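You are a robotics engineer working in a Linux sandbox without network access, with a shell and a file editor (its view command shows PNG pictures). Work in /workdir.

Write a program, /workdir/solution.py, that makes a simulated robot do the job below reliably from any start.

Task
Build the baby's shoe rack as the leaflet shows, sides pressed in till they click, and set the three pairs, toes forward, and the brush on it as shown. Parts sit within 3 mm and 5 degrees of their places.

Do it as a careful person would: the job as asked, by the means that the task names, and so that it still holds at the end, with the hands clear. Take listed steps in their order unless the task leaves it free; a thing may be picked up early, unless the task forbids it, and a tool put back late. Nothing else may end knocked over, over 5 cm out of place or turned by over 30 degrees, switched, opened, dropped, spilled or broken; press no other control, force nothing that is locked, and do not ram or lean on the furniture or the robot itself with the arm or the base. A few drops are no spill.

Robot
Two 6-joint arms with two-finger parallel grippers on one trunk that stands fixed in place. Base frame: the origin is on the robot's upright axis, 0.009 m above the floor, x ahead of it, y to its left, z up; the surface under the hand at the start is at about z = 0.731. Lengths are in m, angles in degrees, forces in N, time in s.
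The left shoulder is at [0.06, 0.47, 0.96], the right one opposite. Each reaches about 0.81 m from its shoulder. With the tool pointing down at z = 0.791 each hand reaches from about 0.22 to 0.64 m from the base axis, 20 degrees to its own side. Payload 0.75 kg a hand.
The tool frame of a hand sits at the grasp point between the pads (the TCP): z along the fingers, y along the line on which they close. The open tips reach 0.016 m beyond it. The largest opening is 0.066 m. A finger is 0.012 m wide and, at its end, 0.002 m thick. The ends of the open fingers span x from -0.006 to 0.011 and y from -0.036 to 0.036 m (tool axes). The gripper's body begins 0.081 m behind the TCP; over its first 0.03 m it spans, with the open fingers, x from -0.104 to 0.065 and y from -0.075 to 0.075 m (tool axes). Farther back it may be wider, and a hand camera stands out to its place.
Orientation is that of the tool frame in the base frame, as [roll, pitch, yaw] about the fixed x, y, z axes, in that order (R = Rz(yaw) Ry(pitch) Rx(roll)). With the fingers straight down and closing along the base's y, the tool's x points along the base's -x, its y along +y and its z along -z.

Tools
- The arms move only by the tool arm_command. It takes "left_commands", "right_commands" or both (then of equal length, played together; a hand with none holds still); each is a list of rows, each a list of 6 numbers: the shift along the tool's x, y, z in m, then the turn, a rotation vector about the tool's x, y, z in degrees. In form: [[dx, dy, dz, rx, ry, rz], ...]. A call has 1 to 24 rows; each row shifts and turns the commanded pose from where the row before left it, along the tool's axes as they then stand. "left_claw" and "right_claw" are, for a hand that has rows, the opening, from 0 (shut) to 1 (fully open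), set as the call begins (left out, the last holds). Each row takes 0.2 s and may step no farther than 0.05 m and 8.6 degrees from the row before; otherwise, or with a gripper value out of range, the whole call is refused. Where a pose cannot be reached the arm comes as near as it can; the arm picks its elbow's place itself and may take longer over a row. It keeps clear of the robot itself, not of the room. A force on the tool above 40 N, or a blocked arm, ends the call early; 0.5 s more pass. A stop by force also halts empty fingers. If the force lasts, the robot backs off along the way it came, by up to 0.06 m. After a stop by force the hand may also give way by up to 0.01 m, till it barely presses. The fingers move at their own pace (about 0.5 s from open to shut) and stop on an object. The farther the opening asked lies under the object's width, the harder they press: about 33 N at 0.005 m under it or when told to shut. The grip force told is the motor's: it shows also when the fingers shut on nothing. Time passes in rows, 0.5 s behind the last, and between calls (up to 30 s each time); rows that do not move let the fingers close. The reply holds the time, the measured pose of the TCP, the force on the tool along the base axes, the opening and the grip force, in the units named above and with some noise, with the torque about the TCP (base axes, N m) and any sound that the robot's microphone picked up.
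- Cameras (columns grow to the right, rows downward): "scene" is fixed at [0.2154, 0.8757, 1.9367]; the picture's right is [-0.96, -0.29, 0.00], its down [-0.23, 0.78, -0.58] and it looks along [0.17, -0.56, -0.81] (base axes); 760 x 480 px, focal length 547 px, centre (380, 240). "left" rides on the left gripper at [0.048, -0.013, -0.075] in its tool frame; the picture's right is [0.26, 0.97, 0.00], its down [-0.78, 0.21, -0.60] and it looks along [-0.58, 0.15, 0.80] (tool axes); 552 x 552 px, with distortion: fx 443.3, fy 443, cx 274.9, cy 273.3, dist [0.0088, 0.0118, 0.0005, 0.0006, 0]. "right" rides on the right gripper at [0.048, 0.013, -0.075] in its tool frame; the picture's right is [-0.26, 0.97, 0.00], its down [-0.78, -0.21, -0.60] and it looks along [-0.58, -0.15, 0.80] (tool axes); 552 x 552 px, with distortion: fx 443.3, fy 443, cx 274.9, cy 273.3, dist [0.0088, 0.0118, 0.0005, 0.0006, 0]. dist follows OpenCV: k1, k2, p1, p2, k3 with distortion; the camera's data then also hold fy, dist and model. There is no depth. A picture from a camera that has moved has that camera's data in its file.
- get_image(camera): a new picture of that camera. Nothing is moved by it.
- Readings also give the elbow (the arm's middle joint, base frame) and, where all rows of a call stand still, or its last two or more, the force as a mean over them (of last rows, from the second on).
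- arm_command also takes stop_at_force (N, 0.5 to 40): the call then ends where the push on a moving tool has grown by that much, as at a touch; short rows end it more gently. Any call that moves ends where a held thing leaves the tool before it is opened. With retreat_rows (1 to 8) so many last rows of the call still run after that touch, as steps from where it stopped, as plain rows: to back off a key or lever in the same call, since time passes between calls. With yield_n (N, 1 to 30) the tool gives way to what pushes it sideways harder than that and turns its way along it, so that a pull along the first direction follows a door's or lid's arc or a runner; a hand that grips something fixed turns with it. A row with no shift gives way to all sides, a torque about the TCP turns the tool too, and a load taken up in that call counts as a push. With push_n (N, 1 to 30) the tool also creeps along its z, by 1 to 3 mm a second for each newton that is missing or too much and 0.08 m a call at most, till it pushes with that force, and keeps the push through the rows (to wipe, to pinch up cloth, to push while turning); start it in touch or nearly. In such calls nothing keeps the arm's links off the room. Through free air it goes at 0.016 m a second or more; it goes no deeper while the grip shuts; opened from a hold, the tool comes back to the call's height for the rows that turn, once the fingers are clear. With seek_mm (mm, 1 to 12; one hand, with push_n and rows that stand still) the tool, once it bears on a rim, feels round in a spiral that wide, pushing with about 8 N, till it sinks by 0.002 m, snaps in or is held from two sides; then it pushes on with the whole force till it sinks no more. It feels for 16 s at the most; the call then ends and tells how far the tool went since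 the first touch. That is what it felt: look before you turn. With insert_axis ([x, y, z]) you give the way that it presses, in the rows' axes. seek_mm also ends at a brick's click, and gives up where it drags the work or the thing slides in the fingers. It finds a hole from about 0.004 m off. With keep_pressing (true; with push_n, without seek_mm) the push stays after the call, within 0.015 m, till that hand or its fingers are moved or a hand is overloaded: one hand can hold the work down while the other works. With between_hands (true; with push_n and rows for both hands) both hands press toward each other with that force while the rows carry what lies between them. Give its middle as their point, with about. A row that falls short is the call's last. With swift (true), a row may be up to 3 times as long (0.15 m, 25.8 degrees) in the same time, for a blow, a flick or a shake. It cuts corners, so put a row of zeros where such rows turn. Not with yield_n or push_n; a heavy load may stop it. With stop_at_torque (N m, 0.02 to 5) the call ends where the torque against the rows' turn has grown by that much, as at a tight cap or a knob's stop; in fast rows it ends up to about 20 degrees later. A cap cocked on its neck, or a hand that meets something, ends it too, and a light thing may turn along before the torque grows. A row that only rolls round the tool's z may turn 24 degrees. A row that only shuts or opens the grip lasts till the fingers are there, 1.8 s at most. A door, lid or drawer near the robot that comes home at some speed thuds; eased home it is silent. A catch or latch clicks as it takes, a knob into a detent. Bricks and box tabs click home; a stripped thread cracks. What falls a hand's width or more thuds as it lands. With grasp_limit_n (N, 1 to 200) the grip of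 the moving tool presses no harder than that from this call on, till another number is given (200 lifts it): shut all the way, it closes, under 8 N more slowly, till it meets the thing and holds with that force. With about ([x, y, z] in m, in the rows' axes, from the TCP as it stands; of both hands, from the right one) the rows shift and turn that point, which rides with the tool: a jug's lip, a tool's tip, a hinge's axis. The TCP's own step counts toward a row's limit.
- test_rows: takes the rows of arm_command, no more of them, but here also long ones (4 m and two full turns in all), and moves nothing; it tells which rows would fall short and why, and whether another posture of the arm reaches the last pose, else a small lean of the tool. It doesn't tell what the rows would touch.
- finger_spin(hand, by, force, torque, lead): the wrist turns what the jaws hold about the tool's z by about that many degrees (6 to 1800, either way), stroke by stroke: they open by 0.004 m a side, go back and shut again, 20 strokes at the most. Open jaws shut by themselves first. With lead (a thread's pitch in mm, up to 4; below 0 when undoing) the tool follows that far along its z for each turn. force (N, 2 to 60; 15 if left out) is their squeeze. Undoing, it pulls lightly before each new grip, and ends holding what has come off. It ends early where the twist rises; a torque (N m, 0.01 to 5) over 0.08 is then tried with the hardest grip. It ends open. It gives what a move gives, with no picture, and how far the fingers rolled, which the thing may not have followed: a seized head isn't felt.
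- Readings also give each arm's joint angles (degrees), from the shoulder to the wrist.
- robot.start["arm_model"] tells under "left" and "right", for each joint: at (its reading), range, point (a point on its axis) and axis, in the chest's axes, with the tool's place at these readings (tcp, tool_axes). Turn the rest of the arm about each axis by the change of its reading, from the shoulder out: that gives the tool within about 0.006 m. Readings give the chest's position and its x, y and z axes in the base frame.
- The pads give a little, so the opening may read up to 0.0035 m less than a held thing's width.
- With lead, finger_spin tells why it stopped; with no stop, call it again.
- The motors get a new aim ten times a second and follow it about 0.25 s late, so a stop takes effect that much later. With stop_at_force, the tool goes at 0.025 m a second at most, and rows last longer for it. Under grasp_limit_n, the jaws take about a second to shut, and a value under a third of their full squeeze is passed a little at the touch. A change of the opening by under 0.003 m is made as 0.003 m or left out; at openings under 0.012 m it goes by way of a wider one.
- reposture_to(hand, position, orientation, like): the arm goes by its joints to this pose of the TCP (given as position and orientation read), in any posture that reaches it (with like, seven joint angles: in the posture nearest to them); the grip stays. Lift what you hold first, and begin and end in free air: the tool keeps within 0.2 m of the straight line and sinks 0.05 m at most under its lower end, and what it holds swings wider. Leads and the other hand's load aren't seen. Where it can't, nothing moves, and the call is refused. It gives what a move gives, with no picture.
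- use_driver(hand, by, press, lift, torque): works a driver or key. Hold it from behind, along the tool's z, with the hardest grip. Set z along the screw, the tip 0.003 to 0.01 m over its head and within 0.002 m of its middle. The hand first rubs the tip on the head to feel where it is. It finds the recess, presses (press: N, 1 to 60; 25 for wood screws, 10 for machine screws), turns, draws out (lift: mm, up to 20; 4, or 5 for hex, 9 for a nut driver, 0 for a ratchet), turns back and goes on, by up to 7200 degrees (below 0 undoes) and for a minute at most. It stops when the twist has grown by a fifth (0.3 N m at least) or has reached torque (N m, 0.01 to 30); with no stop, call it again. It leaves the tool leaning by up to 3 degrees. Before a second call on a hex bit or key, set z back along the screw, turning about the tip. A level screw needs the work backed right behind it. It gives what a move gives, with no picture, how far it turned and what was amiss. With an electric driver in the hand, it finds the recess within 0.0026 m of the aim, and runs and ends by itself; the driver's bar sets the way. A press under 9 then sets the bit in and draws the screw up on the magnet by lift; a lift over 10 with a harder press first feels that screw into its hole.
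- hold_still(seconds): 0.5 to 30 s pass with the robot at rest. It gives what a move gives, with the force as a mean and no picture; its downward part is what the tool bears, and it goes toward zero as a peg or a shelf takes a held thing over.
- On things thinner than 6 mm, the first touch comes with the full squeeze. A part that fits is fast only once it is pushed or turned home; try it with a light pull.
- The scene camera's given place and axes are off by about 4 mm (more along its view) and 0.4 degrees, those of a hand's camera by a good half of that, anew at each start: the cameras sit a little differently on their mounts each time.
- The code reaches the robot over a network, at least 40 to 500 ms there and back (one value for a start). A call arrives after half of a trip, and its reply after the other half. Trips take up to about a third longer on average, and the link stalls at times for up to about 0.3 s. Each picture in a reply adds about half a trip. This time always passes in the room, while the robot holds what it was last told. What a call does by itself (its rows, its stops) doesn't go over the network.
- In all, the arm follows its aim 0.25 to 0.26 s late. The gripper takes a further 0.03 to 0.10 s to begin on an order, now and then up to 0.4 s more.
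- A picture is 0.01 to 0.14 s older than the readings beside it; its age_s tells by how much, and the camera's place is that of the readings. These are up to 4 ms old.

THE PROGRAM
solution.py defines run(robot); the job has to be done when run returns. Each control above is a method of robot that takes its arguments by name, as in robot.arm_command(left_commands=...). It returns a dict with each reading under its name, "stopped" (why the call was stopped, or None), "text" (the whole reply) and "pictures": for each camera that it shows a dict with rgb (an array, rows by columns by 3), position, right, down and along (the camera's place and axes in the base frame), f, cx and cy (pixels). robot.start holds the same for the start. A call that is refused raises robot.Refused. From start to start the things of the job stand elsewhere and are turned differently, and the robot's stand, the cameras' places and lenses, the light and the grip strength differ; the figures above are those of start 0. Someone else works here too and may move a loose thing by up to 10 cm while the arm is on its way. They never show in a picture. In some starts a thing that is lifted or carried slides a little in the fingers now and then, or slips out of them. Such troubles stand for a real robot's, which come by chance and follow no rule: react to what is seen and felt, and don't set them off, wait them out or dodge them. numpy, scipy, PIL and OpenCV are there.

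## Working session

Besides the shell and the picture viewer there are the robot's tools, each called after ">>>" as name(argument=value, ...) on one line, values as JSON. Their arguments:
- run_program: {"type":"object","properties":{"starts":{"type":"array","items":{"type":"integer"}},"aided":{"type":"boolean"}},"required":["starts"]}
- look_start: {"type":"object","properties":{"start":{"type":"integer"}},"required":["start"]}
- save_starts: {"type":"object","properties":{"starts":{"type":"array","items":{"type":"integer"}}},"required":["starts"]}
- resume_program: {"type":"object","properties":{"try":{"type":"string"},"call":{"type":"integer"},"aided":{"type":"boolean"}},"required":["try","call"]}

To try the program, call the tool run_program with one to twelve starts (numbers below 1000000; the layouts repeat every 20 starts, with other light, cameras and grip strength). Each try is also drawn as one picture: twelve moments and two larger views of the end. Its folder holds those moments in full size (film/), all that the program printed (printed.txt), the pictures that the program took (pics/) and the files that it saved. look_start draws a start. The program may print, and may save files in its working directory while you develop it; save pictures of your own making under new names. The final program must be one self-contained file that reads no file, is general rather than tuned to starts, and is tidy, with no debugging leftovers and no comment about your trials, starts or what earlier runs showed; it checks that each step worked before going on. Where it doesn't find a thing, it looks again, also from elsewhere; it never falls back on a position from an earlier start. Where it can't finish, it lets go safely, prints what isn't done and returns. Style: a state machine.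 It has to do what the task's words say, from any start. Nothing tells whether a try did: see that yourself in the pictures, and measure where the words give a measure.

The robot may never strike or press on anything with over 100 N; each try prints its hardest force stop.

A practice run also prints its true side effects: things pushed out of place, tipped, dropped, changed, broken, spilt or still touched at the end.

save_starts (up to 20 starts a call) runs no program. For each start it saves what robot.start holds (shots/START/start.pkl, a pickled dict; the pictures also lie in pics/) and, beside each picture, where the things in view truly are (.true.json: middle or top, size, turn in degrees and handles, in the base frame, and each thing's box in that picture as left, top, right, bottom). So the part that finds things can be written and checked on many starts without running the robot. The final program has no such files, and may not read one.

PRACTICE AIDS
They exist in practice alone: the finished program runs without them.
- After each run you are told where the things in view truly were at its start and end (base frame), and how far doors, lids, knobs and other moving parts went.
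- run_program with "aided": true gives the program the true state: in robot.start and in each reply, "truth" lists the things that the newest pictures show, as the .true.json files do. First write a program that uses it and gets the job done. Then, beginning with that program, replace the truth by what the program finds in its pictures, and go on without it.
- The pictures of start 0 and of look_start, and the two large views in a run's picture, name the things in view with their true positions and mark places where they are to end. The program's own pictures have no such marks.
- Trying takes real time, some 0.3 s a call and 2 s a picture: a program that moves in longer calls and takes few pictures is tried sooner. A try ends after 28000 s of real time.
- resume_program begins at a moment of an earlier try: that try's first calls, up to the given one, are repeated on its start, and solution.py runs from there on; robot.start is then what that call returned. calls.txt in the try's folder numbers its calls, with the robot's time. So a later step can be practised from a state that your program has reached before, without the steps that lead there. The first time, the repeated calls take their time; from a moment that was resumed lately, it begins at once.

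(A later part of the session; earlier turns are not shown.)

```bash
cd /workdir; cat src/75_plan.py
```

```text
# ---------------------------------------------------------------- planning

APPROACH, STANDOFF = 60.0, 120.0
DETOUR = 3.5
MOST_SHIFTS = 9


class Slot:
    """A place on the plinth; `depth` is how far a part runs between others on its way down into it.

    A bar may also enter its notches a little rolled, which keeps the fingers off the tier behind it.
    """

    def __init__(self, shape, x, y, z, depth):
        self.shape, self.depth = shape, depth
        turns = (0, np.pi) if shape in REVERSIBLE else (0,)
        rolls = np.array([0, 4.5, -4.5, 9, -9] if shape in BARS else [0]) * DEG
        self.poses = [shift(x, y, z) @ turn(2, angle) for angle in turns]
        self.entries = [pose @ shift(z=10 + 7 * abs(roll)) @ turn(0, roll) @ shift(z=-10)
                        for roll in rolls for pose in self.poses]

    def nearest(self, pose):
        return max(self.poses, key=lambda goal: goal[:3, 0] @ pose[:3, 0])

    def error(self, pose):
        """How far a pose on the plinth is from this place, in millimetres; 5 degrees count as 3 mm."""
        offset, box = inverse(self.nearest(pose)) @ pose, corners(self.shape.bounds)
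        moved = apply(offset, box) - box
        return max(norm(moved.mean(0)), 0.6 * norm(to_twist(offset)[3:]) / DEG, 0.7 * np.abs(moved[:, 2]).max())


def bar_slots(shape, notches):
    return [Slot(shape, 0, NOTCH_Y[notch], TIER[notch // 4] - 16, 16) for notch in notches]


def pair_slots(paint, x, y, z):
    return [Slot(SHOES[paint, curve], x - 24.4 * curve, y, z, 15) for curve in (1, -1)]


STEPS = [[Slot(SIDE, x, 0, GROOVE_FLOOR, PLINTH_TOP - GROOVE_FLOOR) for x in (-GROOVE_X, GROOVE_X)],
         bar_slots(SLAT, (0, 1, 2, 4, 5, 6)),
         bar_slots(RAIL, (3, 7)),
         pair_slots(RED, -50, -76.5, TIER[0]) + pair_slots(YELLOW, 50, -76.5, TIER[0]),
         pair_slots(TEAL, -50, 53.5, TIER[1]),
         [Slot(BRUSH, 50, 52, TIER[1], 2)]]


def by_cost(options):
    return sorted(options, key=lambda option: option.cost)


def grasps_of(shape, face, width, top, depth, contacts, most_roll=90, crosswise=False):
    """Ways to hold a part that lies on a face; a contact is (place along the part, place across it, cost).

    The hand may lean along the part. It may also roll round it, which gives more reach: then one
    fingertip bears low on the near face and the other finger on the far upper edge. Once lifted, the
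    part mostly turns square to the fingers. Held far from its middle, it can only be dragged.
    """
    grasps, frame = [], inverse(resting(shape, face)) @ turn(2, 90 * DEG * long_axis(shape))
    for (along, across, cost), flip, lean, roll in itertools.product(
            contacts, (0, 180), range(-60, 61, 10), (0, 8, -8, 16, -16, 24, -24, 30, -30, 36, -36, 42, -42)):
        sin, cos = abs(np.sin(roll * DEG)), np.cos(roll * DEG)
        low = max(top - (depth + width * sin) / cos, 1.7 + 6 * sin + 5.1 * cos * abs(np.sin(lean * DEG)))
        overlap = (top - low) * cos - width * sin
        if abs(roll) <= most_roll and overlap > 2:
            gap = width / cos + overlap * max(0, sin / cos - 0.1)
            section = frame @ shift(along, across) @ turn(2, (flip + 90 * crosswise) * DEG)
            rolled = shift(0, -np.sign(roll) * width / 2, low) @ turn(0, roll * DEG) @ shift(y=np.sign(roll) * gap / 2)
            hand = turn(1, (180 + lean) * DEG) @ shift(*-FINGERTIP)
            square = Record(width=width, tool=section @ shift(z=top - overlap) @ hand, cost=cost + (lean / 30) ** 2,
                            face=face, up=frame[:3, 2], roll=0, firm=abs(roll) <= 16 and cost < 3)
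            grasp = Record(width=gap, tool=section @ rolled @ hand, cost=square.cost + (abs(roll) / 8) ** 1.5,
                           face=face, up=square.up, roll=roll, firm=square.firm, lifts=abs(along) < 80)
            square.outcomes, grasp.outcomes = [square], [square] if abs(roll) <= 8 else [square, grasp]
            grasps.append(grasp)
    return grasps


@functools.cache
def grasps_for(shape, face):
    """All the ways to hold a part that lies on a face, handiest first."""
    if shape is SIDE:
        across = 27.5 * (2 - face)
        kinds = [(40, 10, 9, [(-30, across, 0), (-62, across, 3)], 8)] if face else \
            [(10, 95, 23, [(34, 0, 0), (16, 0, 1), (55, 0, 1.5)], 0)]
    elif shape is SLAT:
        kinds = [(16, 16, 9, [(x, 0, abs(x) / 20) for x in (0, 30, -30, 65, -65, 92, -92, 118, -118)])]
    elif shape is RAIL:
        kinds = [(*((16, 32), (32, 16))[face % 2], 10,
                  [(x, 0, abs(x) / 15) for x in (0, 25, -25, 55, -55, 90, -90, 118, -118)])]
    elif shape is BRUSH:
        deep = ((22, 26, 8), (26, 22, 11), (22, 26, 21), (26, 22, 11))[face]
        shallow = ((22, 26, 5.5), (26, 22, 4.4), (20, 26, 5.5), (26, 22, 4.4))[face]
        kinds = [(*size, [(y, 0, cost + abs(y) / 16) for y in (0, 16, -16, 32, -32)])
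                 for size, cost in ((deep, 0), (shallow, 8))]
    elif face % 2:
        kinds = [(19, 37, 21, [(-25, 4.5 * (2 - face), 0)], 16)]
    elif face:
        kinds = [(30, 28, 13, [(along, 0, 0) for along in (27, 38)], 16)]
    else:
        kinds = [(28.5, 24, 13, [(12, 0, 0), (27, 0, 1), (38, 0, 3)], 16), (35, 16, 8, [(-21, 0, 6)], 8),
                 (4.5, 29, 11, [(25, across, 4) for across in (12.5, -12.5)])]
    return by_cost(grasp for kind in kinds for grasp in grasps_of(shape, face, *kind))


@functools.cache
def touches_for(shape, face, end):
    """All the ways to set a finger just off one end (0 or 1) of a part that lies on a face.

    The tip of its pad has to be foremost, for the rest of a finger is slippery. The other finger stays clear.
    """
    frame, touches = inverse(resting(shape, face)) @ turn(2, (end + long_axis(shape) / 2) * np.pi), []
    box, body = apply(inverse(frame), corners(shape.bounds)), Obstacles([(shape.solids, np.eye(4))])
    contact = frame @ shift(box[:, 0].min())
    for gap, lean, roll, spin in itertools.product((26, 52), (5, 15, 30), range(-54, 55, 9), range(0, 360, 15)):
        hand = turn(0, roll * DEG) @ turn(1, (180 - lean) * DEG) @ turn(2, spin * DEG)
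        finger = apply(hand, finger_points(FINGER_HULL[:8], gap)[int(hand[0, 1] > 0)])
        foremost = finger[:, 0].argmax()
        tool = contact @ shift(-4, 2 * np.sign(roll), 5) @ shift(*-finger[foremost, :2], -finger[:, 2].min()) @ hand
        if abs(hand[0, 1]) > 0.55 and foremost in (0, 2) \
                and body.distance(apply(tool, np.vstack(finger_points(FINGER_SKIN, gap)))).min() > 3.9:
            cost = abs(lean - 15) / 10 + abs(roll) / 25 + 2 - 2 * abs(hand[0, 1])
            touches.append(Record(width=gap, tool=tool, up=frame[:3, :3] @ unit(UP - hand[:3, 2]), cost=cost,
                                  contact=contact, length=np.ptp(box[:, 0])))
    return by_cost(touches)


# Round one of a side's teeth, with the fingertips on the floors of the notches: this can't slip in a push.
TOOTH_GRASPS = by_cost(grasps_of(SIDE, 0, 15, 95, 6, [(36, 0, 0)], 0, True))


def stance(arm, pose, grasp, obstacles, height=APPROACH):
    """What it costs an arm to take or leave a part in a pose, how far to open and the way off; None if it can't."""
    tool, solve = pose @ grasp.tool, arm.tool.solver()
    low, top = solve(tool), pose[:3, :3] @ grasp.up
    way = UP if top[2] > 0.98 else top
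    high = None if low is None else solve(shift(*height * way) @ tool)
    if high is None or np.abs(high - low).max() > 45 * DEG:
        return None
    fingers, body = clearance(arm, low, grasp.width + 4, obstacles)
    if fingers < 1.5 or body < 4:
        return None
    margin, play = max((min(play, 4, 1.3 * clearance(arm, low, grasp.width + 2 * play, obstacles)[0]), play)
                       for play in (2, 3, 4.5, 7))
    fingers, above = np.min([clearance(arm, q, grasp.width + 2 * play, obstacles) for q in ((low + high) / 2, high)], 0)
    if fingers < 2 or above < 4:
        return None
    body = min(body, *clearance(arm, high, OPEN, obstacles))
    strain = (max(0, 45 - high[2] / DEG, 60 - low[2] / DEG) / 22) ** 2 + max(0, 25 - min(low[4], high[4]) / DEG) / 15
    return Record(arm=arm, grasp=grasp, pose=pose, play=play, gap=grasp.width + 2 * play, way=way, height=height, q=low,
                  cost=grasp.cost / 2 + 0.6 * (4 - margin) + max(0, 20 - body) / 10 + strain + 8 * norm(way - top))


def stances(room, poses, grasps, obstacles, slack=2.5, limit=np.inf):
    """The stances that cost at most `slack` more than the cheapest, in the order of their cost."""
    found = []
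    for grasp, arm, pose in itertools.product(grasps, room.arms, poses):
        if grasp.cost / 2 > limit:
            break
        option = stance(arm, pose, grasp, obstacles)
        if option:
            found.append(option)
            limit = min(limit, option.cost + slack)
    return by_cost(option for option in found if option.cost <= limit)


def takes_of(room, part, to_lift=True):
    """The ways to take a part, or the way in which it is held."""
    arm = room.holder_of(part)
    if arm:
        hold = Record(width=arm.grasp.width, tool=inverse(part.local), cost=0, firm=arm.grasp.firm, up=arm.grasp.up)
        hold.outcomes = [hold]
        return [Record(arm=arm, cost=0, grasp=hold)]
    grasps = [copy.copy(grasp) for grasp in grasps_for(part.shape, part.face) if grasp.lifts or not to_lift]
    for grasp in grasps:
        grasp.cost += 3 * sum(norm(grasp.tool[:3, 2] - failed.tool[:3, 2]) < 0.1 for failed in part.failed_grasps)
    return stances(room, [part.pose], by_cost(grasps), room.obstacles([part]))


def best_pair(firsts, poses, obstacles, limit=np.inf):
    """The cheapest (cost, first, second) that joins a stance to one with the same hold in one of the poses."""
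    best = (limit, None, None)
    for first in firsts:
        square, *others = first.grasp.outcomes
        for pose in poses if first.cost + square.cost / 2 < best[0] else ():
            second = stance(first.arm, pose, square, obstacles)
            if second and first.cost + second.cost < best[0] \
                    and all(stance(first.arm, pose, grasp, obstacles) for grasp in others):
                best = (first.cost + second.cost, first, second)
    return best


def resting_spots(room, part, on_rack):
    """Yields free places where a part can wait: on the table, or also on the plinth or a tier."""
    filled = sum(other.slot is not None for other in room.pieces)
    plinth, uniform = room.plinth.pose, room.random.uniform
    others = Obstacles(room.solids([part]))
    rest = resting(part.shape, part.face)
    outline = apply(rest, skin(part.shape))
    outline[:, 2] = np.maximum(outline[:, 2], 14)
    for attempt in range(4000):
        flip = turn(2, np.pi * room.random.integers(2))
        if on_rack and attempt % 3 == 0 and filled < 2:
            pose = plinth @ shift(uniform(-50, 50), 0, PLINTH_TOP) @ turn(2, uniform(-90, 90) * DEG) @ flip
            room_needed = 12
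        elif on_rack and attempt % 3 == 0 and filled >= 10:
            y, z = ((-80, TIER[0]), (50, TIER[1]))[attempt % 2]
            pose, room_needed = plinth @ shift(uniform(-85, 85), y, z) @ turn(2, uniform(-35, 35) * DEG) @ flip, 3
        else:
            pose = shift(uniform(250, 680), uniform(-600, 640)) @ turn(2, uniform(0, np.pi)) @ flip
            room_needed = 12 if room.inland(apply(pose, outline)).min() > 25 else np.inf
        if others.distance(apply(pose, outline)).min() > room_needed:
            yield pose @ rest


def move_of(kind, part, cost, take, leave, slot=None):
    return Record(kind=kind, part=part, cost=cost, take=take, leave=leave, slot=slot)


def plan_move(room, part, slot):
    """The move that brings a part to a slot, or to a spot from which it can be brought there, if any."""
    obstacles, takes = room.obstacles([part]), takes_of(room, part)
    goals = [room.plinth.pose @ pose for pose in slot.entries]
    cost, take, leave = best_pair([take for take in takes if take.grasp.firm], goals, obstacles)
    move = take and move_of("carry", part, cost, take, leave, slot)
    if takes and cost > DETOUR + takes[0].cost:
        leaves = stances(room, goals, [grasp for grasp in grasps_for(part.shape, 0)
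                                       if grasp.firm and not grasp.roll], obstacles)
        for spot in itertools.islice(resting_spots(room, part, True), 150 if leaves else 0):
            usable = [take for take in takes[:40] if take.grasp.firm or spot[2, 3] < 20]
            there, take, leave = best_pair(usable, [spot], obstacles, cost - DETOUR - leaves[0].cost)
            if take:
                onward, final, _ = best_pair(leaves[:40], [spot], obstacles, cost - DETOUR - there)
                if final:
                    cost = there + onward + DETOUR
                    move = move_of("carry", part, cost, take, leave)
    return move


def hand_skin(tool, gap):
    """Centres and radii of spheres round a hand."""
    fingers = np.vstack(finger_points(FINGER_SKIN[::2], gap))
    return apply(tool, np.vstack([GRIPPER[:, :3], fingers])), np.r_[GRIPPER[:, 3], np.full(len(fingers), 2)]


def arms_apart(*meeting):
    """The least room between the arms in two stances, truly and by their readings."""
    return min(between(*(how.arm.spheres(how.q) for how in meeting)),
               between(*(hand_skin(shift(*SHOULDER[how.arm.hand]) @ links(how.q)[6], how.gap) for how in meeting)))


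def meetings(room, part, giver, hold, grasp):
    """Yields (cost, giver's stance, taker's stance) for places over the table where the hands can meet."""
    obstacles, outline, random = room.obstacles([part]), skin(part.shape), room.random
    facing = Rotation.align_vectors([[0.3, -giver.sign, -1], [0.3, giver.sign, -1]],
                                    [hold.tool[:3, 2], grasp.tool[:3, 2]])[0]
    turns = Rotation.from_rotvec(random.normal(0, [0.2, 0.3, 0.5], (40, 3))) * facing
    for pose in stack_poses(random.uniform([300, -260, 70], [540, 260, 260], (40, 3)), turns):
        give = stance(giver, pose, hold, obstacles, STANDOFF)
        get = give and stance(room.other(giver), pose, grasp, obstacles, STANDOFF)
        points = apply(pose, outline)
        if get and obstacles.distance(points).min() > 30 and room.inland(points).mean() > 110 \
                and arms_apart(give, get) > 16:
            yield give.cost + get.cost + pose[2, 3] / 150 + 2 * abs(give.way[2] - get.way[2]), give, get


def plan_hand_over(room, part):
    """The move that passes an overturned part to the other hand, which holds it a quarter turn nearer upright."""
    grasps = [grasp for face in ((1, 3) if part.face == 2 else (0,)) for grasp in grasps_for(part.shape, face)
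              if grasp.lifts and not grasp.roll and grasp.width > 5]
    pairs = sorted(itertools.product(takes_of(room, part)[:80], grasps),
                   key=lambda pair: pair[0].cost + pair[1].cost / 2)
    pairs = ((take, grasp) for take, grasp in pairs
             if between(*(hand_skin(each.tool, each.width + 24) for each in (take.grasp.outcomes[0], grasp))) > 24)
    move = None
    for count, (take, grasp) in enumerate(itertools.islice(pairs, 300)):
        for cost, give, get in meetings(room, part, take.arm, take.grasp.outcomes[0], grasp):
            if not move or take.cost + cost < move.cost:
                move = move_of("hand_over", part, take.cost + cost, take, give)
                move.get = get
        if move and count > 40:
            break
    return move


def future_obstacles(room, part):
    """The obstacles with the rack as it will stand when a part's turn has come."""
    last = max(i for i, step in enumerate(STEPS) if any(slot.shape is part.shape for slot in step))
    return room.obstacles([part], [(slot.shape.solids, room.plinth.pose @ slot.poses[0])
                                   for step in STEPS[:last + 1] for slot in step])


def effort(room, part, pose, obstacles, limit=np.inf):
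    """What it costs at least to take a part from a pose."""
    grasps = grasps_for(part.shape, part.face)
    return min((take.cost for take in stances(room, [pose], grasps, obstacles, 0, limit)), default=np.inf)


def gets_walled_in(room, part):
    later = effort(room, part, part.pose, future_obstacles(room, part))
    return later > 1.5 and later > effort(room, part, part.pose, room.obstacles([part])) + 1.2


def plan_parking(room, part):
    """The move that brings a part to a spot on the table where it will be easy to take, if any."""
    obstacles, later, takes = room.obstacles([part]), future_obstacles(room, part), takes_of(room, part)
    cost, move = np.inf, None
    for spot in itertools.islice(resting_spots(room, part, False), 200 if takes else 0):
        there, take, leave = best_pair(takes[:40], [spot], obstacles, cost)
        onward = 2 * effort(room, part, spot, later, min(3, (cost - there) / 2)) if take else np.inf
        if there + onward < cost:
            cost = there + onward
            move = move_of("carry", part, cost, take, leave)
    return move


def pushed(pose, touch, way):
    """Where a part comes to lie when a fingertip pushes one of its ends along a way: it swings like a trailer."""
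    contact = pose @ touch.contact
    slant = np.arctan2(way @ contact[:3, 1], way @ contact[:3, 0])
    later = 2 * np.arctan(np.tan(slant / 2) * np.exp(1.5 * norm(way) / touch.length))
    return shift(*way) @ contact @ turn(2, slant - later) @ inverse(touch.contact)


def pushes(room, part):
    """Yields ways to push a part by one end: the stances, the part's way and the pose that the hand ends for."""
    for end in (0, 1):
        touches = stances(room, [part.pose], touches_for(part.shape, part.face, end), room.obstacles([part]))[:60]
        for share, slant in itertools.product((0.2, 0.33, 0.46), (0, 9, -9, 17, -17)) if touches else ():
            touch = touches[0].grasp
            way = share * touch.length * (part.pose @ touch.contact @ turn(2, slant * DEG))[:3, 0] * [1, 1, 0]
            poses = [pushed(part.pose, touch, step * way) for step in np.linspace(0.15, 1, 7)]
            yield touches, poses, shift(*way) @ part.pose


def drags(room, part):
    """Yields ways to drag a part in the fingers, in the same form as pushes."""
    takes = takes_of(room, part, False)[:40]
    for length, angle in itertools.product((25, 40, 60, 90), np.arange(0, 360, 20) * DEG) if takes else ():
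        poses = [shift(step * np.cos(angle), step * np.sin(angle)) @ part.pose for step in np.linspace(5, length, 7)]
        yield takes, poses, poses[-1]


def plan_slide(room, part, kind):
    """The push or drag that brings a part over the table to where it is easier to take, if any."""
    obstacles, later = room.obstacles([part]), future_obstacles(room, part)
    others, outline, middle = Obstacles(room.solids([part])[1:]), skin(part.shape), [middle_of(part.shape)]
    near = min(6, others.distance(apply(part.pose, outline)).min() - 1)
    brink = min(25, room.inland(apply(part.pose, middle))[0] - 3)
    now, least, move = min(12, effort(room, part, part.pose, later)), np.inf, None
    for takes, poses, end in (pushes if kind == "push" else drags)(room, part):
        if min(others.distance(apply(pose, outline)).min() for pose in poses) > near \
                and room.inland(apply(poses[-1], middle))[0] >= brink:
            cost = norm((end - part.pose)[:3, 3]) / 60 + effort(room, part, poses[-1], later, now - 1)
            for take in takes:
                leave = cost + take.cost / 2 < least and stance(take.arm, end, take.grasp, obstacles)
                if leave and cost + (take.cost + leave.cost) / 2 < least and np.abs(take.q - leave.q).max() < 45 * DEG:
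                    least = cost + (take.cost + leave.cost) / 2
                    move = move_of(kind, part, least, take, leave)
    return move


def over_plinth(room, part):
    points = apply(part.relative(room.plinth)[0], skin(part.shape))
    return ((np.abs(points[:, :2]) < PLINTH.bounds[3:5] - 4).all(1) & (points[:, 2] > 20)).any()


def astray(room, part):
    """Whether a loose part is overturned, lies on something or is in the way of the rack."""
    return part.pose[2, 2] < 0.998 or part.pose[2, 3] > 9 or over_plinth(room, part)


def ways_to_free(room, part):
    """Yields what might be done for a part that can't be brought on from where it lies."""
    yield plan_parking(room, part)
    if not takes_of(room, part):
        outline = apply(part.pose, skin(part.shape))
        near = [other for other in room.pieces if other is not part and not other.slot and other.moves < MOST_SHIFTS
                and Obstacles([(other.shape.solids, other.pose)]).distance(outline).min() < 60]
        for other in near:
            if effort(room, part, part.pose, room.obstacles([part, other])) < np.inf:
                yield plan_parking(room, other)
        if part.shape is not SIDE:
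            yield plan_slide(room, part, "drag")
            yield plan_slide(room, part, "push")
        for other in near:
            yield plan_parking(room, other)


def moves_toward(room, slots):
    """Yields what might be done next toward filling the slots, most urgent first; None where it can't."""
    loose = [part for part in room.pieces if not part.slot]
    due = [part for part in loose if any(slot.shape is part.shape for slot in slots)]
    middle = np.mean([part.home for part in due], 0)
    slots = sorted(slots, key=lambda slot: -norm((room.plinth.pose @ slot.poses[0])[:3, 3] - middle))
    held = [arm.held for arm in room.arms if arm.held]
    for part in held or sorted((part for part in loose if astray(room, part)), key=lambda part: -part.pose[2, 3]):
        here = part.relative(room.plinth)[0]
        if held and part.setbacks > 1:
            yield plan_parking(room, part)
        if part.face:
            yield plan_hand_over(room, part)
        for slot in sorted(slots, key=lambda slot: min(slot.error(here), 15)):
            if slot.shape is part.shape and not part.face:
                yield plan_move(room, part, slot)
        if held or part.moves < MOST_SHIFTS:
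            yield from ways_to_free(room, part)
    if held:
        return
    for part in loose:
        if part.shape is not SIDE and part.moves < MOST_SHIFTS:
            if len(part.failed_grasps) == 3:
                yield plan_slide(room, part, "push")
            if gets_walled_in(room, part):
                yield plan_parking(room, part)
    for slot in slots:
        moves = [plan_move(room, part, slot) for part in due if part.shape is slot.shape and not part.face]
        yield min(filter(None, moves), key=lambda move: move.cost, default=None)
    for part in due:
        if part.moves < MOST_SHIFTS:
            yield from ways_to_free(room, part)
```

```bash
cd /workdir; cat src/80_skills.py src/90_job.py
```

```text
# ------------------------------------------------------------------ skills

SETTLING = spread(0.5, 1, 0.5, 1.5, 1, 1.5)


def rise(arm, height=APPROACH, way=UP):
    """Draws the hand off in a straight line, as far as the arm can."""
    start, solve = arm.tool.frames(arm.target)[6], arm.tool.solver(DEG)
    path = [solve(shift(*share * height * way) @ start) for share in (0.04, 0.12, 0.25, 0.45, 0.7, 1)]
    arm.follow([arm.target] + [q for q in path if q is not None])


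def confirm(arm, part):
    """Makes sure with the hand's camera that a part lies where it is thought to."""
    arm.room.observe(arm.camera)
    if part.misses or part.scatter(arm.tool) > 3:
        raise Trouble(f"the {part.shape.name} isn't where it was")


def hover(part, how):
    """Brings the hand over a part; the robot's aim drifts with every row, so it is set afresh here."""
    arm = how.arm
    clear_way(how)
    travel(arm, arm.joints(shift(*how.height * how.way) @ part.pose @ how.grasp.tool), how.gap)
    arm.reposture(arm.target)
    confirm(arm, part)


def push_along(part, how, way):
    """Pushes a part over the table with a fingertip against its end."""
    arm, tool, ahead = how.arm, part.pose @ how.grasp.tool, 4 * (part.pose @ how.grasp.contact)[:3, 0]
    arm.glide(shift(*24 * how.way) @ tool, gap=how.grasp.width, pause=0)
    arm.home_in(shift(*20 * how.way) @ tool, [FINGERTIP], 1.2)
    arm.glide(tool, 4, pause=0)
    arm.glide(shift(*ahead) @ tool, 2, pause=0)
    note("push", arm.force, apply(arm.tool.pose, FINGERTIP) - apply(shift(*ahead) @ tool, FINGERTIP))
    arm.glide(shift(*ahead + way) @ tool, 4)
    note("push", arm.force, apply(arm.tool.pose, FINGERTIP) - apply(shift(*ahead + way) @ tool, FINGERTIP))
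    part.settle(None, pushed(part.pose, how.grasp, way), LYING * [8, 8, 1, 1, 1, 8])
    note("predicted", fmt(to_twist(part.pose)))
    rise(arm, way=how.way)


def drag_along(part, how, pose):
    """Drags a part over the table to a pose."""
    take(part, how)
    how.arm.glide(shift(z=3) @ pose @ how.grasp.tool, 4)
    let_go(how.arm, how.gap)
    part.settle(None, pose, LYING * [6, 6, 1, 1, 1, 5])


def take(part, how):
    """Comes down round a part and shuts the fingers on it."""
    arm, tool = how.arm, part.pose @ how.grasp.tool
    tips = apply(tool, np.vstack(finger_points(FINGER_HULL[:4], how.gap)))
    over = (apply(part.pose, corners(part.shape.bounds)) @ how.way).max() - (tips @ how.way).min() + 6
    arm.glide(shift(*(over + 4) * how.way) @ tool, pause=0)
    arm.home_in(shift(*over * how.way) @ tool, corners([-15, 0, 16, 20, 0, 16]), 0.3 + how.play / 6)
    confirm(arm, part)
    arm.glide(tool, 5, pause=2)
    note("take", "at grasp", fmt(to_twist(inverse(part.pose @ how.grasp.tool) @ arm.tool.pose)), arm.force)
    if (arm.tool.pose - tool)[:3, 3] @ how.way > 4.5:
        raise Trouble(f"the fingers don't get round the {part.shape.name}")
    clasp(arm, part, how.grasp)


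def clasp(arm, part, grasp):
    part.attach(arm.tool)
    part.nominal = shift(y=-apply(part.local @ grasp.tool, FINGERTIP)[1]) @ part.nominal
    part.blur(SETTLING)
    arm.held, arm.grasp = part, grasp
    arm.glimpse.put(part, np.eye(4), 2 * part.shape.error + spread(0.3, 0.3, 0.7, 0.5, 0.3, 0.1))
    arm.grip(0, 5)
    note("closed", arm.gap, "of", grasp.width)
    watch_load(arm, [] if grasp.roll else [arm.camera], 0)
    part.blur(SETTLING * [1, 0.3, 1, 1, 1, 0.3])


def lift(arm):
    """Lifts what was taken; the opening tells whether it has turned square to the fingers."""
    part, grasp, square, base = arm.held, arm.grasp, arm.grasp.outcomes[0], arm.room.base
    under_platform = FIXTURES[0, 3] + 6 - apply(part.relative(base)[0], skin(part.shape))[:, 0].min()
    if under_platform > 0:
        rise(arm, under_platform + 6, base.pose[:3, 0] + 0.1 * UP)
    rise(arm)
    if grasp.roll and (abs(grasp.roll) <= 8 or arm.gap < 0.47 * (grasp.width + square.width)):
        arm.grasp = square
        part.put(arm.tool, part.local @ grasp.tool @ inverse(square.tool), SETTLING * [4, 1, 4, 2, 1, 1.5])


def pass_on(part, give, get):
    """Takes a part out of the other hand, which draws off; if that fails, the empty hand draws off instead."""
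    keeper, leaver = give, get
    get.gap = min(get.grasp.width + 22, OPEN)
    try:
        take(part, get)
        keeper, leaver = get, give
    finally:
        part.attach(keeper.arm.tool)
        part.face, leaver.arm.held = keeper.arm.grasp.face, None
        leaver.arm.grip(leaver.grasp.width + 22, 4)
        rise(leaver.arm, STANDOFF, leaver.way)


def check_hold(arm):
    if not arm.holds():
        raise Trouble(f"the {arm.hand} hand doesn't hold the {arm.held.shape.name}")


def watch_load(arm, cameras, slide=1.0):
    """Looks at the held part, which may have slid in the fingers."""
    check_hold(arm)
    arm.held.blur(slide * spread(2, 0.1, 2, 0.2, 2, 0.2))
    for camera in cameras:
        arm.room.observe(camera)
    note("in hand", fmt(to_twist(arm.grasp.tool @ arm.held.local)), arm.held.scatter(arm.tool), "gap", arm.gap)


def foot_of(shape):
    return corners(shape.bounds * [0.85, 0.95, 0, 0.85, 0.95, 0])


def stray(room, part, goal):
    """How far a part lies to the side of a pose on the plinth."""
    foot = foot_of(part.shape)
    return norm((apply(part.relative(room.plinth)[0], foot) - apply(goal, foot))[:, :2]).max()


def hold_over(arm, goal, height, tolerance):
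    """Brings the held part right above a pose on the plinth, until the cameras agree that it is there."""
    room, part = arm.room, arm.held
    for _ in range(3):
        tool = shift(z=height) @ room.plinth.pose @ goal @ inverse(part.local)
        arm.glide(shift(z=4) @ tool, pause=0)
        arm.home_in(tool, apply(part.local, foot_of(part.shape)), tolerance)
        watch_load(arm, [arm.camera, room.other(arm).camera], 0.2)
        note("over", stray(room, part, goal))
        if stray(room, part, goal) < tolerance + 0.7:
            break


def lower(arm, pose):
    """Lowers the held part to a pose in short steps; returns how far above it the part comes to rest."""
    tool, touch = pose @ inverse(arm.held.local), 6.5 if arm.held.shape in GUIDED else 4.5

    def height():
        return apply(arm.tool.pose, FINGERTIP)[2] - apply(tool, FINGERTIP)[2]

    aim = height()
    while 1 < height() < aim + 14 and norm(arm.force * [0.7, 0.7, 1]) < touch:
        aim -= np.clip(height() + 1, 2, 4)
        arm.glide(shift(z=aim) @ tool, 3, pause=2)
    note("lowered", height(), fmt(to_twist(inverse(pose) @ arm.held.pose)), arm.force)
    return height()


def put_down(arm, goal, depth, tolerance):
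    """Sets the held part into a pose on the plinth, starting over if it catches or lands beside it."""
    room, part, aim = arm.room, arm.held, goal
    for attempt in range(4):
        hold_over(arm, aim, depth + 3, max(0.7, tolerance / 3))
        short = lower(arm, room.plinth.pose @ aim)
        down = short < (2.5 if arm.grasp.firm else 9)
        if down and (part.shape in GUIDED or stray(room, part, goal) < tolerance + 0.4 * attempt):
            return
        miss = (goal - part.relative(room.plinth)[0])[:2, 3]
        if part.shape is SIDE and short < depth - 2:
            # One end has caught. Held behind its middle, a side sinks the deeper if that is the front end.
            miss = np.array([0, 1.3 * np.sign(depth / 2 - short)])
        aim = shift(*np.clip(0.6 * miss, -1, 1)) @ aim
        rise(arm, depth + 18)
        inspect(room, part, 0.5, room.plinth, most=1)
    raise Trouble(f"the {part.shape.name} doesn't go into its place")


def press(arm):
    """Pushes straight down, harder and harder, until something clicks or the fingers slip."""
    room, force, q, level = arm.room, 10, arm.tool.q, arm.tool.pose[2, 3]
    for _ in range(12):
        if room.clicked or arm.force[2] > 34 or norm(arm.force) > 36 or arm.tool.pose[2, 3] < level - 9:
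            break
        arm.follow([q] * 2, push=force, pause=2)
        force += min(5, 37 - norm(arm.force))
    note("press", room.clicked, force, arm.force, arm.tool.pose[2, 3] - level)
    arm.follow([arm.tool.q], pause=2)
    room.plinth.blur(LYING * [0.5, 0.5, 0, 0, 0, 0.15])


def let_go(arm, gap):
    """Opens the fingers and draws them off upward."""
    part = arm.held
    part.attach(arm.room.plinth if over_plinth(arm.room, part) else None)
    part.blur(spread(1, 1, 2, 2, 2, 1) * (1 if arm.grasp.firm else 3))
    arm.held = None
    arm.grip(gap, 4)
    rise(arm)


def feel_load(arm):
    """Shuts the fingers anew after a trouble, and notes if their part is gone."""
    if arm.held:
        arm.held.setbacks += 1
        arm.grip(0)
        if not arm.holds():
            arm.held.lose()
            arm.held = None
            arm.grip(arm.gap + 6)


def get_clear(arm):
    if leeway_of(arm, apart=-np.inf)(arm.target) < 15:
        rise(arm)


def aim_afresh(arm):
    if not arm.synced:
        arm.reposture(arm.target)


def make_room(arm):
    other = arm.room.other(arm)
    if not arm.held and between(bulk(arm, arm.tool.q), bulk(other, other.tool.q)) < 60:
        travel(arm, arm.rest)


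# --------------------------------------------------------------------- job

WORK_AREA = (MAP[..., 0] > 195) & (MAP[..., 0] < 770) & (np.abs(MAP[..., 1] - 10) < 550)
SEATED = spread(0.7, 0.7, 2.5, 0.7, 1.5, 0.3)
MOST_MOVES, MOST_TROUBLES, MOST_SEARCHES = 90, 25, 6


class Job:
    """The state machine: each state is a method that returns the name of the next one."""

    def __init__(self, robot):
        self.room = Room(robot)
        self.views, self.move, self.comeback, self.reviewed = [], None, "start", []
        self.troubles = self.searches = 0

    def open_slots(self):
        """The empty slots of the first step that isn't done."""
        filled = [part.slot for part in self.room.pieces]
        return next(filter(None, ([slot for slot in step if slot not in filled] for step in STEPS)), [])

    def shelved(self):
        """The parts that have been set on the rack."""
        return [part for part in self.room.pieces if part.slot and part.shape not in GUIDED]

    def start(self):
        for arm in self.room.arms:
            arm.reposture(arm.rest)
        self.overview = self.room.shoot(self.room.scene)
        return "find_plinth"

    def find_plinth(self):
        room, views = self.room, []
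        room.discover([self.overview], [room.plinth], sigma=LYING * [8, 8, 1, 1, 1, 3])
        while not room.plinth.known and len(views) < 12:
            sweep(room, views, norm(MAP - [420, 30]) < 150 + 30 * len(views), 1)
            room.discover(views[-1:], [room.plinth], sigma=spread(20, 20, 20, 4, 4, 5))
        if not room.plinth.known:
            raise Trouble("the plinth isn't to be seen")
        pose, doubt = room.plinth.pose, 30 if views else 15
        note("plinth", len(views), pose[:3, 3], heading(pose) / DEG)
        room.plinth.settle(None, shift(*pose[:2, 3]) @ turn(2, heading(pose)), np.zeros(6))
        room.base.blur(spread(doubt, doubt, 0, 0, 0, doubt / 8))
        return "calibrate"

    def calibrate(self):
        room = self.room
        self.views = [view for arm in room.arms for view in calibrate(arm)[2:]]
        room.match(self.overview, room.plinth)
        self.overview.pose = room.scene.frame.pose
        room.discover_leaflet(self.overview)
        note("leaflet", room.leaflet.known, room.leaflet.pose[:3, 3])
        return "survey"

    def survey(self):
        """Looks over the whole table for the things as they were laid out."""
        room = self.room
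        views, self.views = sweep(room, self.views, WORK_AREA, 12), []
        if not room.plinth.known:
            room.discover(views, [room.plinth])
        if not room.holder.known:
            room.holder.shape = FULL_HOLDER
            room.discover(views, [room.holder])
            room.holder.shape = HOLDER
            for side, x in zip(room.pieces, (-HOLDER_X, HOLDER_X)) if room.holder.known else ():
                side.settle(room.holder, shift(x, 0, HOLDER_FLOOR), spread(0.4, 0.6, 0.5, 0.05, 1, 0.1))
        missing = [part for part in room.pieces if not part.known and part.shape is not SIDE]
        for _, group in itertools.groupby(missing, lambda part: (part.shape.name, part.shape.paint)):
            room.discover(views, list(group))
        room.map_table(views)
        note("missing", [i for i, p in enumerate(room.parts) if not p.known])
        return "choose"

    def search(self):
        """Looks for lost parts, which may lie anyhow: round where they were last, or else everywhere."""
        room, area = self.room, self.room.table_area()
        if self.searches % 2 and all(part.home is not None for part in room.missing()):
            area &= np.any([norm(MAP - part.pose[:2, 3]) < 180 for part in room.missing()], 0)
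        views = sweep(room, [], area, 14)
        views = sweep(room, views, area & (norm(MAP - room.plinth.pose[:2, 3]) < 150), 4, TIER[1] + 25)
        for part in room.missing():
            pose = rough_pose(room, [Novelty(room, view) for view in views], part.shape)
            if pose is not None:
                views += look_round(room, apply(pose, skin(part.shape)))
            relocate(room, views, part)
            for slot in self.open_slots() if part.known and part.shape is not SIDE else ():
                if slot.shape is part.shape and slot.error(part.relative(room.plinth)[0]) < 2.3:
                    room.fill(slot, part)
            note("FOUND" if part.known else "NOT FOUND", part.shape.name, fmt(to_twist(part.pose)), "face", part.face)
        return "choose"

    def choose(self):
        """Settles what is in doubt, then plans the next move."""
        room = self.room
        for part in [room.plinth] + room.pieces:
            if part.known and part.misses > 1 and part not in room.built()[1:] and not room.holder_of(part):
                if not inspect(room, part, np.inf):
                    part.lose()
        self.searches = self.searches + 1 if room.missing() else 0
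        if self.searches > MOST_SEARCHES:
            return "unload"
        if room.missing():
            return "search" if room.plinth.known and room.holder.known else "survey"
        if self.open_slots() in (*STEPS, []) and self.shelved() != self.reviewed:
            return "review"
        if not self.open_slots():
            return "withdraw"
        self.move = move = next(filter(None, moves_toward(room, self.open_slots())), None)
        if not move or sum(part.moves for part in room.pieces) > MOST_MOVES:
            return "unload"
        move.goal = inverse(room.plinth.pose) @ move.leave.pose
        move.part.moves += 1
        return move.kind if move.take.arm.held else "approach"

    def approach(self):
        part, how = self.move.part, self.move.take
        if not inspect(self.room, part, 0.6, arms=[how.arm], most=2) and part.misses:
            part.misses += 1
            return "choose"
        part.failed_grasps.append(how.grasp)
        hover(part, how)
        return self.move.kind if self.move.kind in ("push", "drag") else "pick"

    def push(self):
        move = self.move
        push_along(move.part, move.take, (move.leave.pose - move.take.pose)[:3, 3])
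        move.part.failed_grasps = []
        return "check"

    def drag(self):
        move = self.move
        drag_along(move.part, move.take, move.leave.pose)
        move.part.failed_grasps = []
        return "check"

    def pick(self):
        part, how = self.move.part, self.move.take
        take(part, how)
        lift(how.arm)
        part.failed_grasps, part.setbacks = [], 0
        return self.move.kind

    def hand_over(self):
        """Passes an overturned part to the other hand."""
        room, part, giver = self.room, self.move.part, self.move.take.arm
        watch_load(giver, [giver.camera], 0.5)
        move = plan_hand_over(room, part)
        if not move:
            raise Trouble("the hands find no place to meet")
        note("meet", move.leave.pose[:3, 3], gdesc(move.get.grasp), move.leave.way, move.get.way, move.cost)
        travel(giver, move.leave.q)
        watch_load(giver, [giver.camera], 0.5)
        inspect(room, part, 1.0, move.get.arm.tool, most=2)
        hover(part, move.get)
        pass_on(part, move.leave, move.get)
        watch_load(move.get.arm, [move.get.arm.camera, giver.camera], 0.5)
        return "choose"

    def adapt(self):
        """Fits the end of the move to the way in which the part has come to lie in the fingers."""
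        room, move = self.room, self.move
        goals = [room.plinth.pose @ goal for goal in (move.slot.entries if move.slot else [move.goal])
                 if goal[:3, 0] @ move.goal[:3, 0] > 0]
        leave = best_pair(takes_of(room, move.part), goals, room.obstacles([move.part]))[2]
        if leave:
            move.leave, move.goal = leave, inverse(room.plinth.pose) @ leave.pose

    def carry(self):
        room, move, arm = self.room, self.move, self.move.take.arm
        watch_load(arm, [arm.camera], 0.5)
        self.adapt()
        clear_way(move.leave)
        travel(arm, arm.joints(shift(z=APPROACH) @ room.plinth.pose @ move.goal @ inverse(move.part.local)))
        watch_load(arm, [arm.camera], 0.5)
        return "insert" if move.slot else "give_back" if move.part.setbacks > 1 else "set_down"

    def set_down(self):
        move, arm = self.move, self.move.take.arm
        put_down(arm, move.goal, 6, 6)
        let_go(arm, move.leave.gap)
        move.part.flatten()
        return "check"

    def give_back(self):
        """Lays down a part that isn't held as thought, to find it afresh."""
        move, arm = self.move, self.move.take.arm
        lower(arm, move.leave.pose)
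        let_go(arm, move.leave.gap)
        move.part.lose()
        return "choose"

    def insert(self):
        room, move, part, arm = self.room, self.move, self.move.part, self.move.take.arm
        guided = part.shape in GUIDED
        arm.glide(shift(z=move.slot.depth + 14) @ room.plinth.pose @ move.goal @ inverse(part.local))
        room.observe(arm.camera)
        inspect(room, part, 0.5 if guided else 1.2, room.plinth, most=3)
        note("inspected", fmt(to_twist(arm.grasp.tool @ part.local)), part.scatter(room.plinth))
        if part.misses > 1 or room.plinth.misses > 1:
            raise Trouble(f"the {part.shape.name} isn't seen over its place")
        self.adapt()
        room.clicked = False
        put_down(arm, move.goal, move.slot.depth, 1.4)
        if part.shape is SIDE:
            press(arm)
        let_go(arm, move.leave.gap)
        if guided:
            part.settle(room.plinth, move.slot.nearest(move.goal), SEATED)
        else:
            part.flatten()
        return "seat" if part.shape is SIDE and not room.clicked else "check"

    def seat(self):
        """Presses a side home that slid through the fingers before it clicked."""
        room, part = self.room, self.move.part
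        inspect(room, part, 0.7)
        ways = stances(room, [part.pose], TOOTH_GRASPS, room.obstacles([part]))
        if not ways:
            raise Trouble("the side can't be pressed")
        how = ways[0]
        how.gap = how.grasp.width + 11
        hover(part, how)
        take(part, how)
        how.arm.glide(shift(z=2) @ room.plinth.pose @ self.move.goal @ inverse(part.local), 3)
        press(how.arm)
        let_go(how.arm, how.gap)
        part.settle(room.plinth, self.move.goal, SEATED)
        return "check"

    def check(self):
        """Looks whether the part lies where it was left, and whether that is near enough to its slot."""
        room, part, slot = self.room, self.move.part, self.move.slot
        seen = [room.observe(arm.camera).fits[part] for arm in room.arms]
        if not any(fit and fit.good for fit in seen) or slot and part.scatter(room.plinth) > 0.9:
            part.known = inspect(room, part, 0.9, room.plinth) or not part.misses
        allowed = 2.7 if part.shape in GUIDED else min(1.6 + 0.2 * part.redos, 2.7)
        if slot and part.shape is SIDE and room.clicked:
            part.known, allowed = True, np.inf
        if slot and part.known and slot.error(part.relative(room.plinth)[0]) < allowed:
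            room.fill(slot, part)
        elif slot:
            part.redos += 1
        note("PLACED" if part.slot else "LEFT", part.shape.name, fmt(to_twist(inverse(self.move.goal) @ part.relative(room.plinth)[0])), part.scatter(room.plinth))
        return "choose"

    def review(self):
        """After a step, looks over the rack for anything that was nudged since it was set down."""
        room, shelved = self.room, self.shelved()
        for part in shelved:
            part.blur(LYING * [1.5, 1.5, 1, 1, 1, 2])
        for part in shelved:
            if part.scatter(room.plinth) > 0.9:
                part.known = inspect(room, part, 0.9, room.plinth) or not part.misses
        for part in shelved:
            allowed = min((2.5 if part in self.reviewed else 1.9) + 0.2 * part.redos, 2.9)
            if part.known and part.slot.error(part.local) > allowed:
                inspect(room, part, 0.5, room.plinth, most=2)
            note("review", part.shape.name, part.known, part.slot.error(part.local), fmt(to_twist(inverse(part.slot.poses[0]) @ part.local)))
            if not part.known or part.slot.error(part.local) > allowed:
                part.slot, part.redos = None, part.redos + 1
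        self.reviewed = self.shelved()
        return "choose"

    def recover(self):
        """Gets the hands into free air after a trouble, as far as they can, the empty one first."""
        for arm in sorted(self.room.arms, key=lambda arm: bool(arm.held)):
            for step in (feel_load, get_clear, aim_afresh, make_room):
                with contextlib.suppress(Trouble):
                    step(arm)
        return self.comeback

    def unload(self):
        """Sets down what a hand still holds when the job is given up."""
        for arm in self.room.arms:
            if arm.held:
                with contextlib.suppress(Trouble):
                    move = plan_parking(self.room, arm.held)
                    if move:
                        travel(arm, arm.joints(shift(z=APPROACH) @ move.leave.pose @ inverse(arm.held.local)))
                with contextlib.suppress(Trouble):
                    lower(arm, shift(z=-arm.held.pose[2, 3]) @ arm.held.pose)
                let_go(arm, arm.gap + 8)
        return "withdraw"

    def withdraw(self):
        """Takes both arms to rest; one that finds the other in its way gets a second turn."""
        for arm in 2 * self.room.arms:
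            with contextlib.suppress(Trouble):
                if arm.target is not arm.rest:
                    travel(arm, arm.rest)
        return "report"

    def report(self):
        filled = [part.slot for part in self.room.pieces]
        left = [slot.shape.name for step in STEPS for slot in step if slot not in filled]
        print(f"Not done; not in place: {', '.join(left)}." if left else "The rack is built and filled.")

    def after_trouble(self, state):
        """The state to go on with when one has failed."""
        if state in ("unload", "withdraw"):
            return "withdraw" if state == "unload" else "report"
        if state != "recover":
            self.comeback = state if state in ("start", "find_plinth", "calibrate") else "choose"
        self.troubles += 1
        return "recover" if self.troubles < MOST_TROUBLES else "unload"


def run(robot):
    job, state = Job(robot), "start"
    while state:
        try:
            state = getattr(job, state)()
        except (Trouble, ArithmeticError, LookupError, ValueError, cv2.error) as trouble:
            print(f"{state}: {trouble}")
            state = job.after_trouble(state)
```

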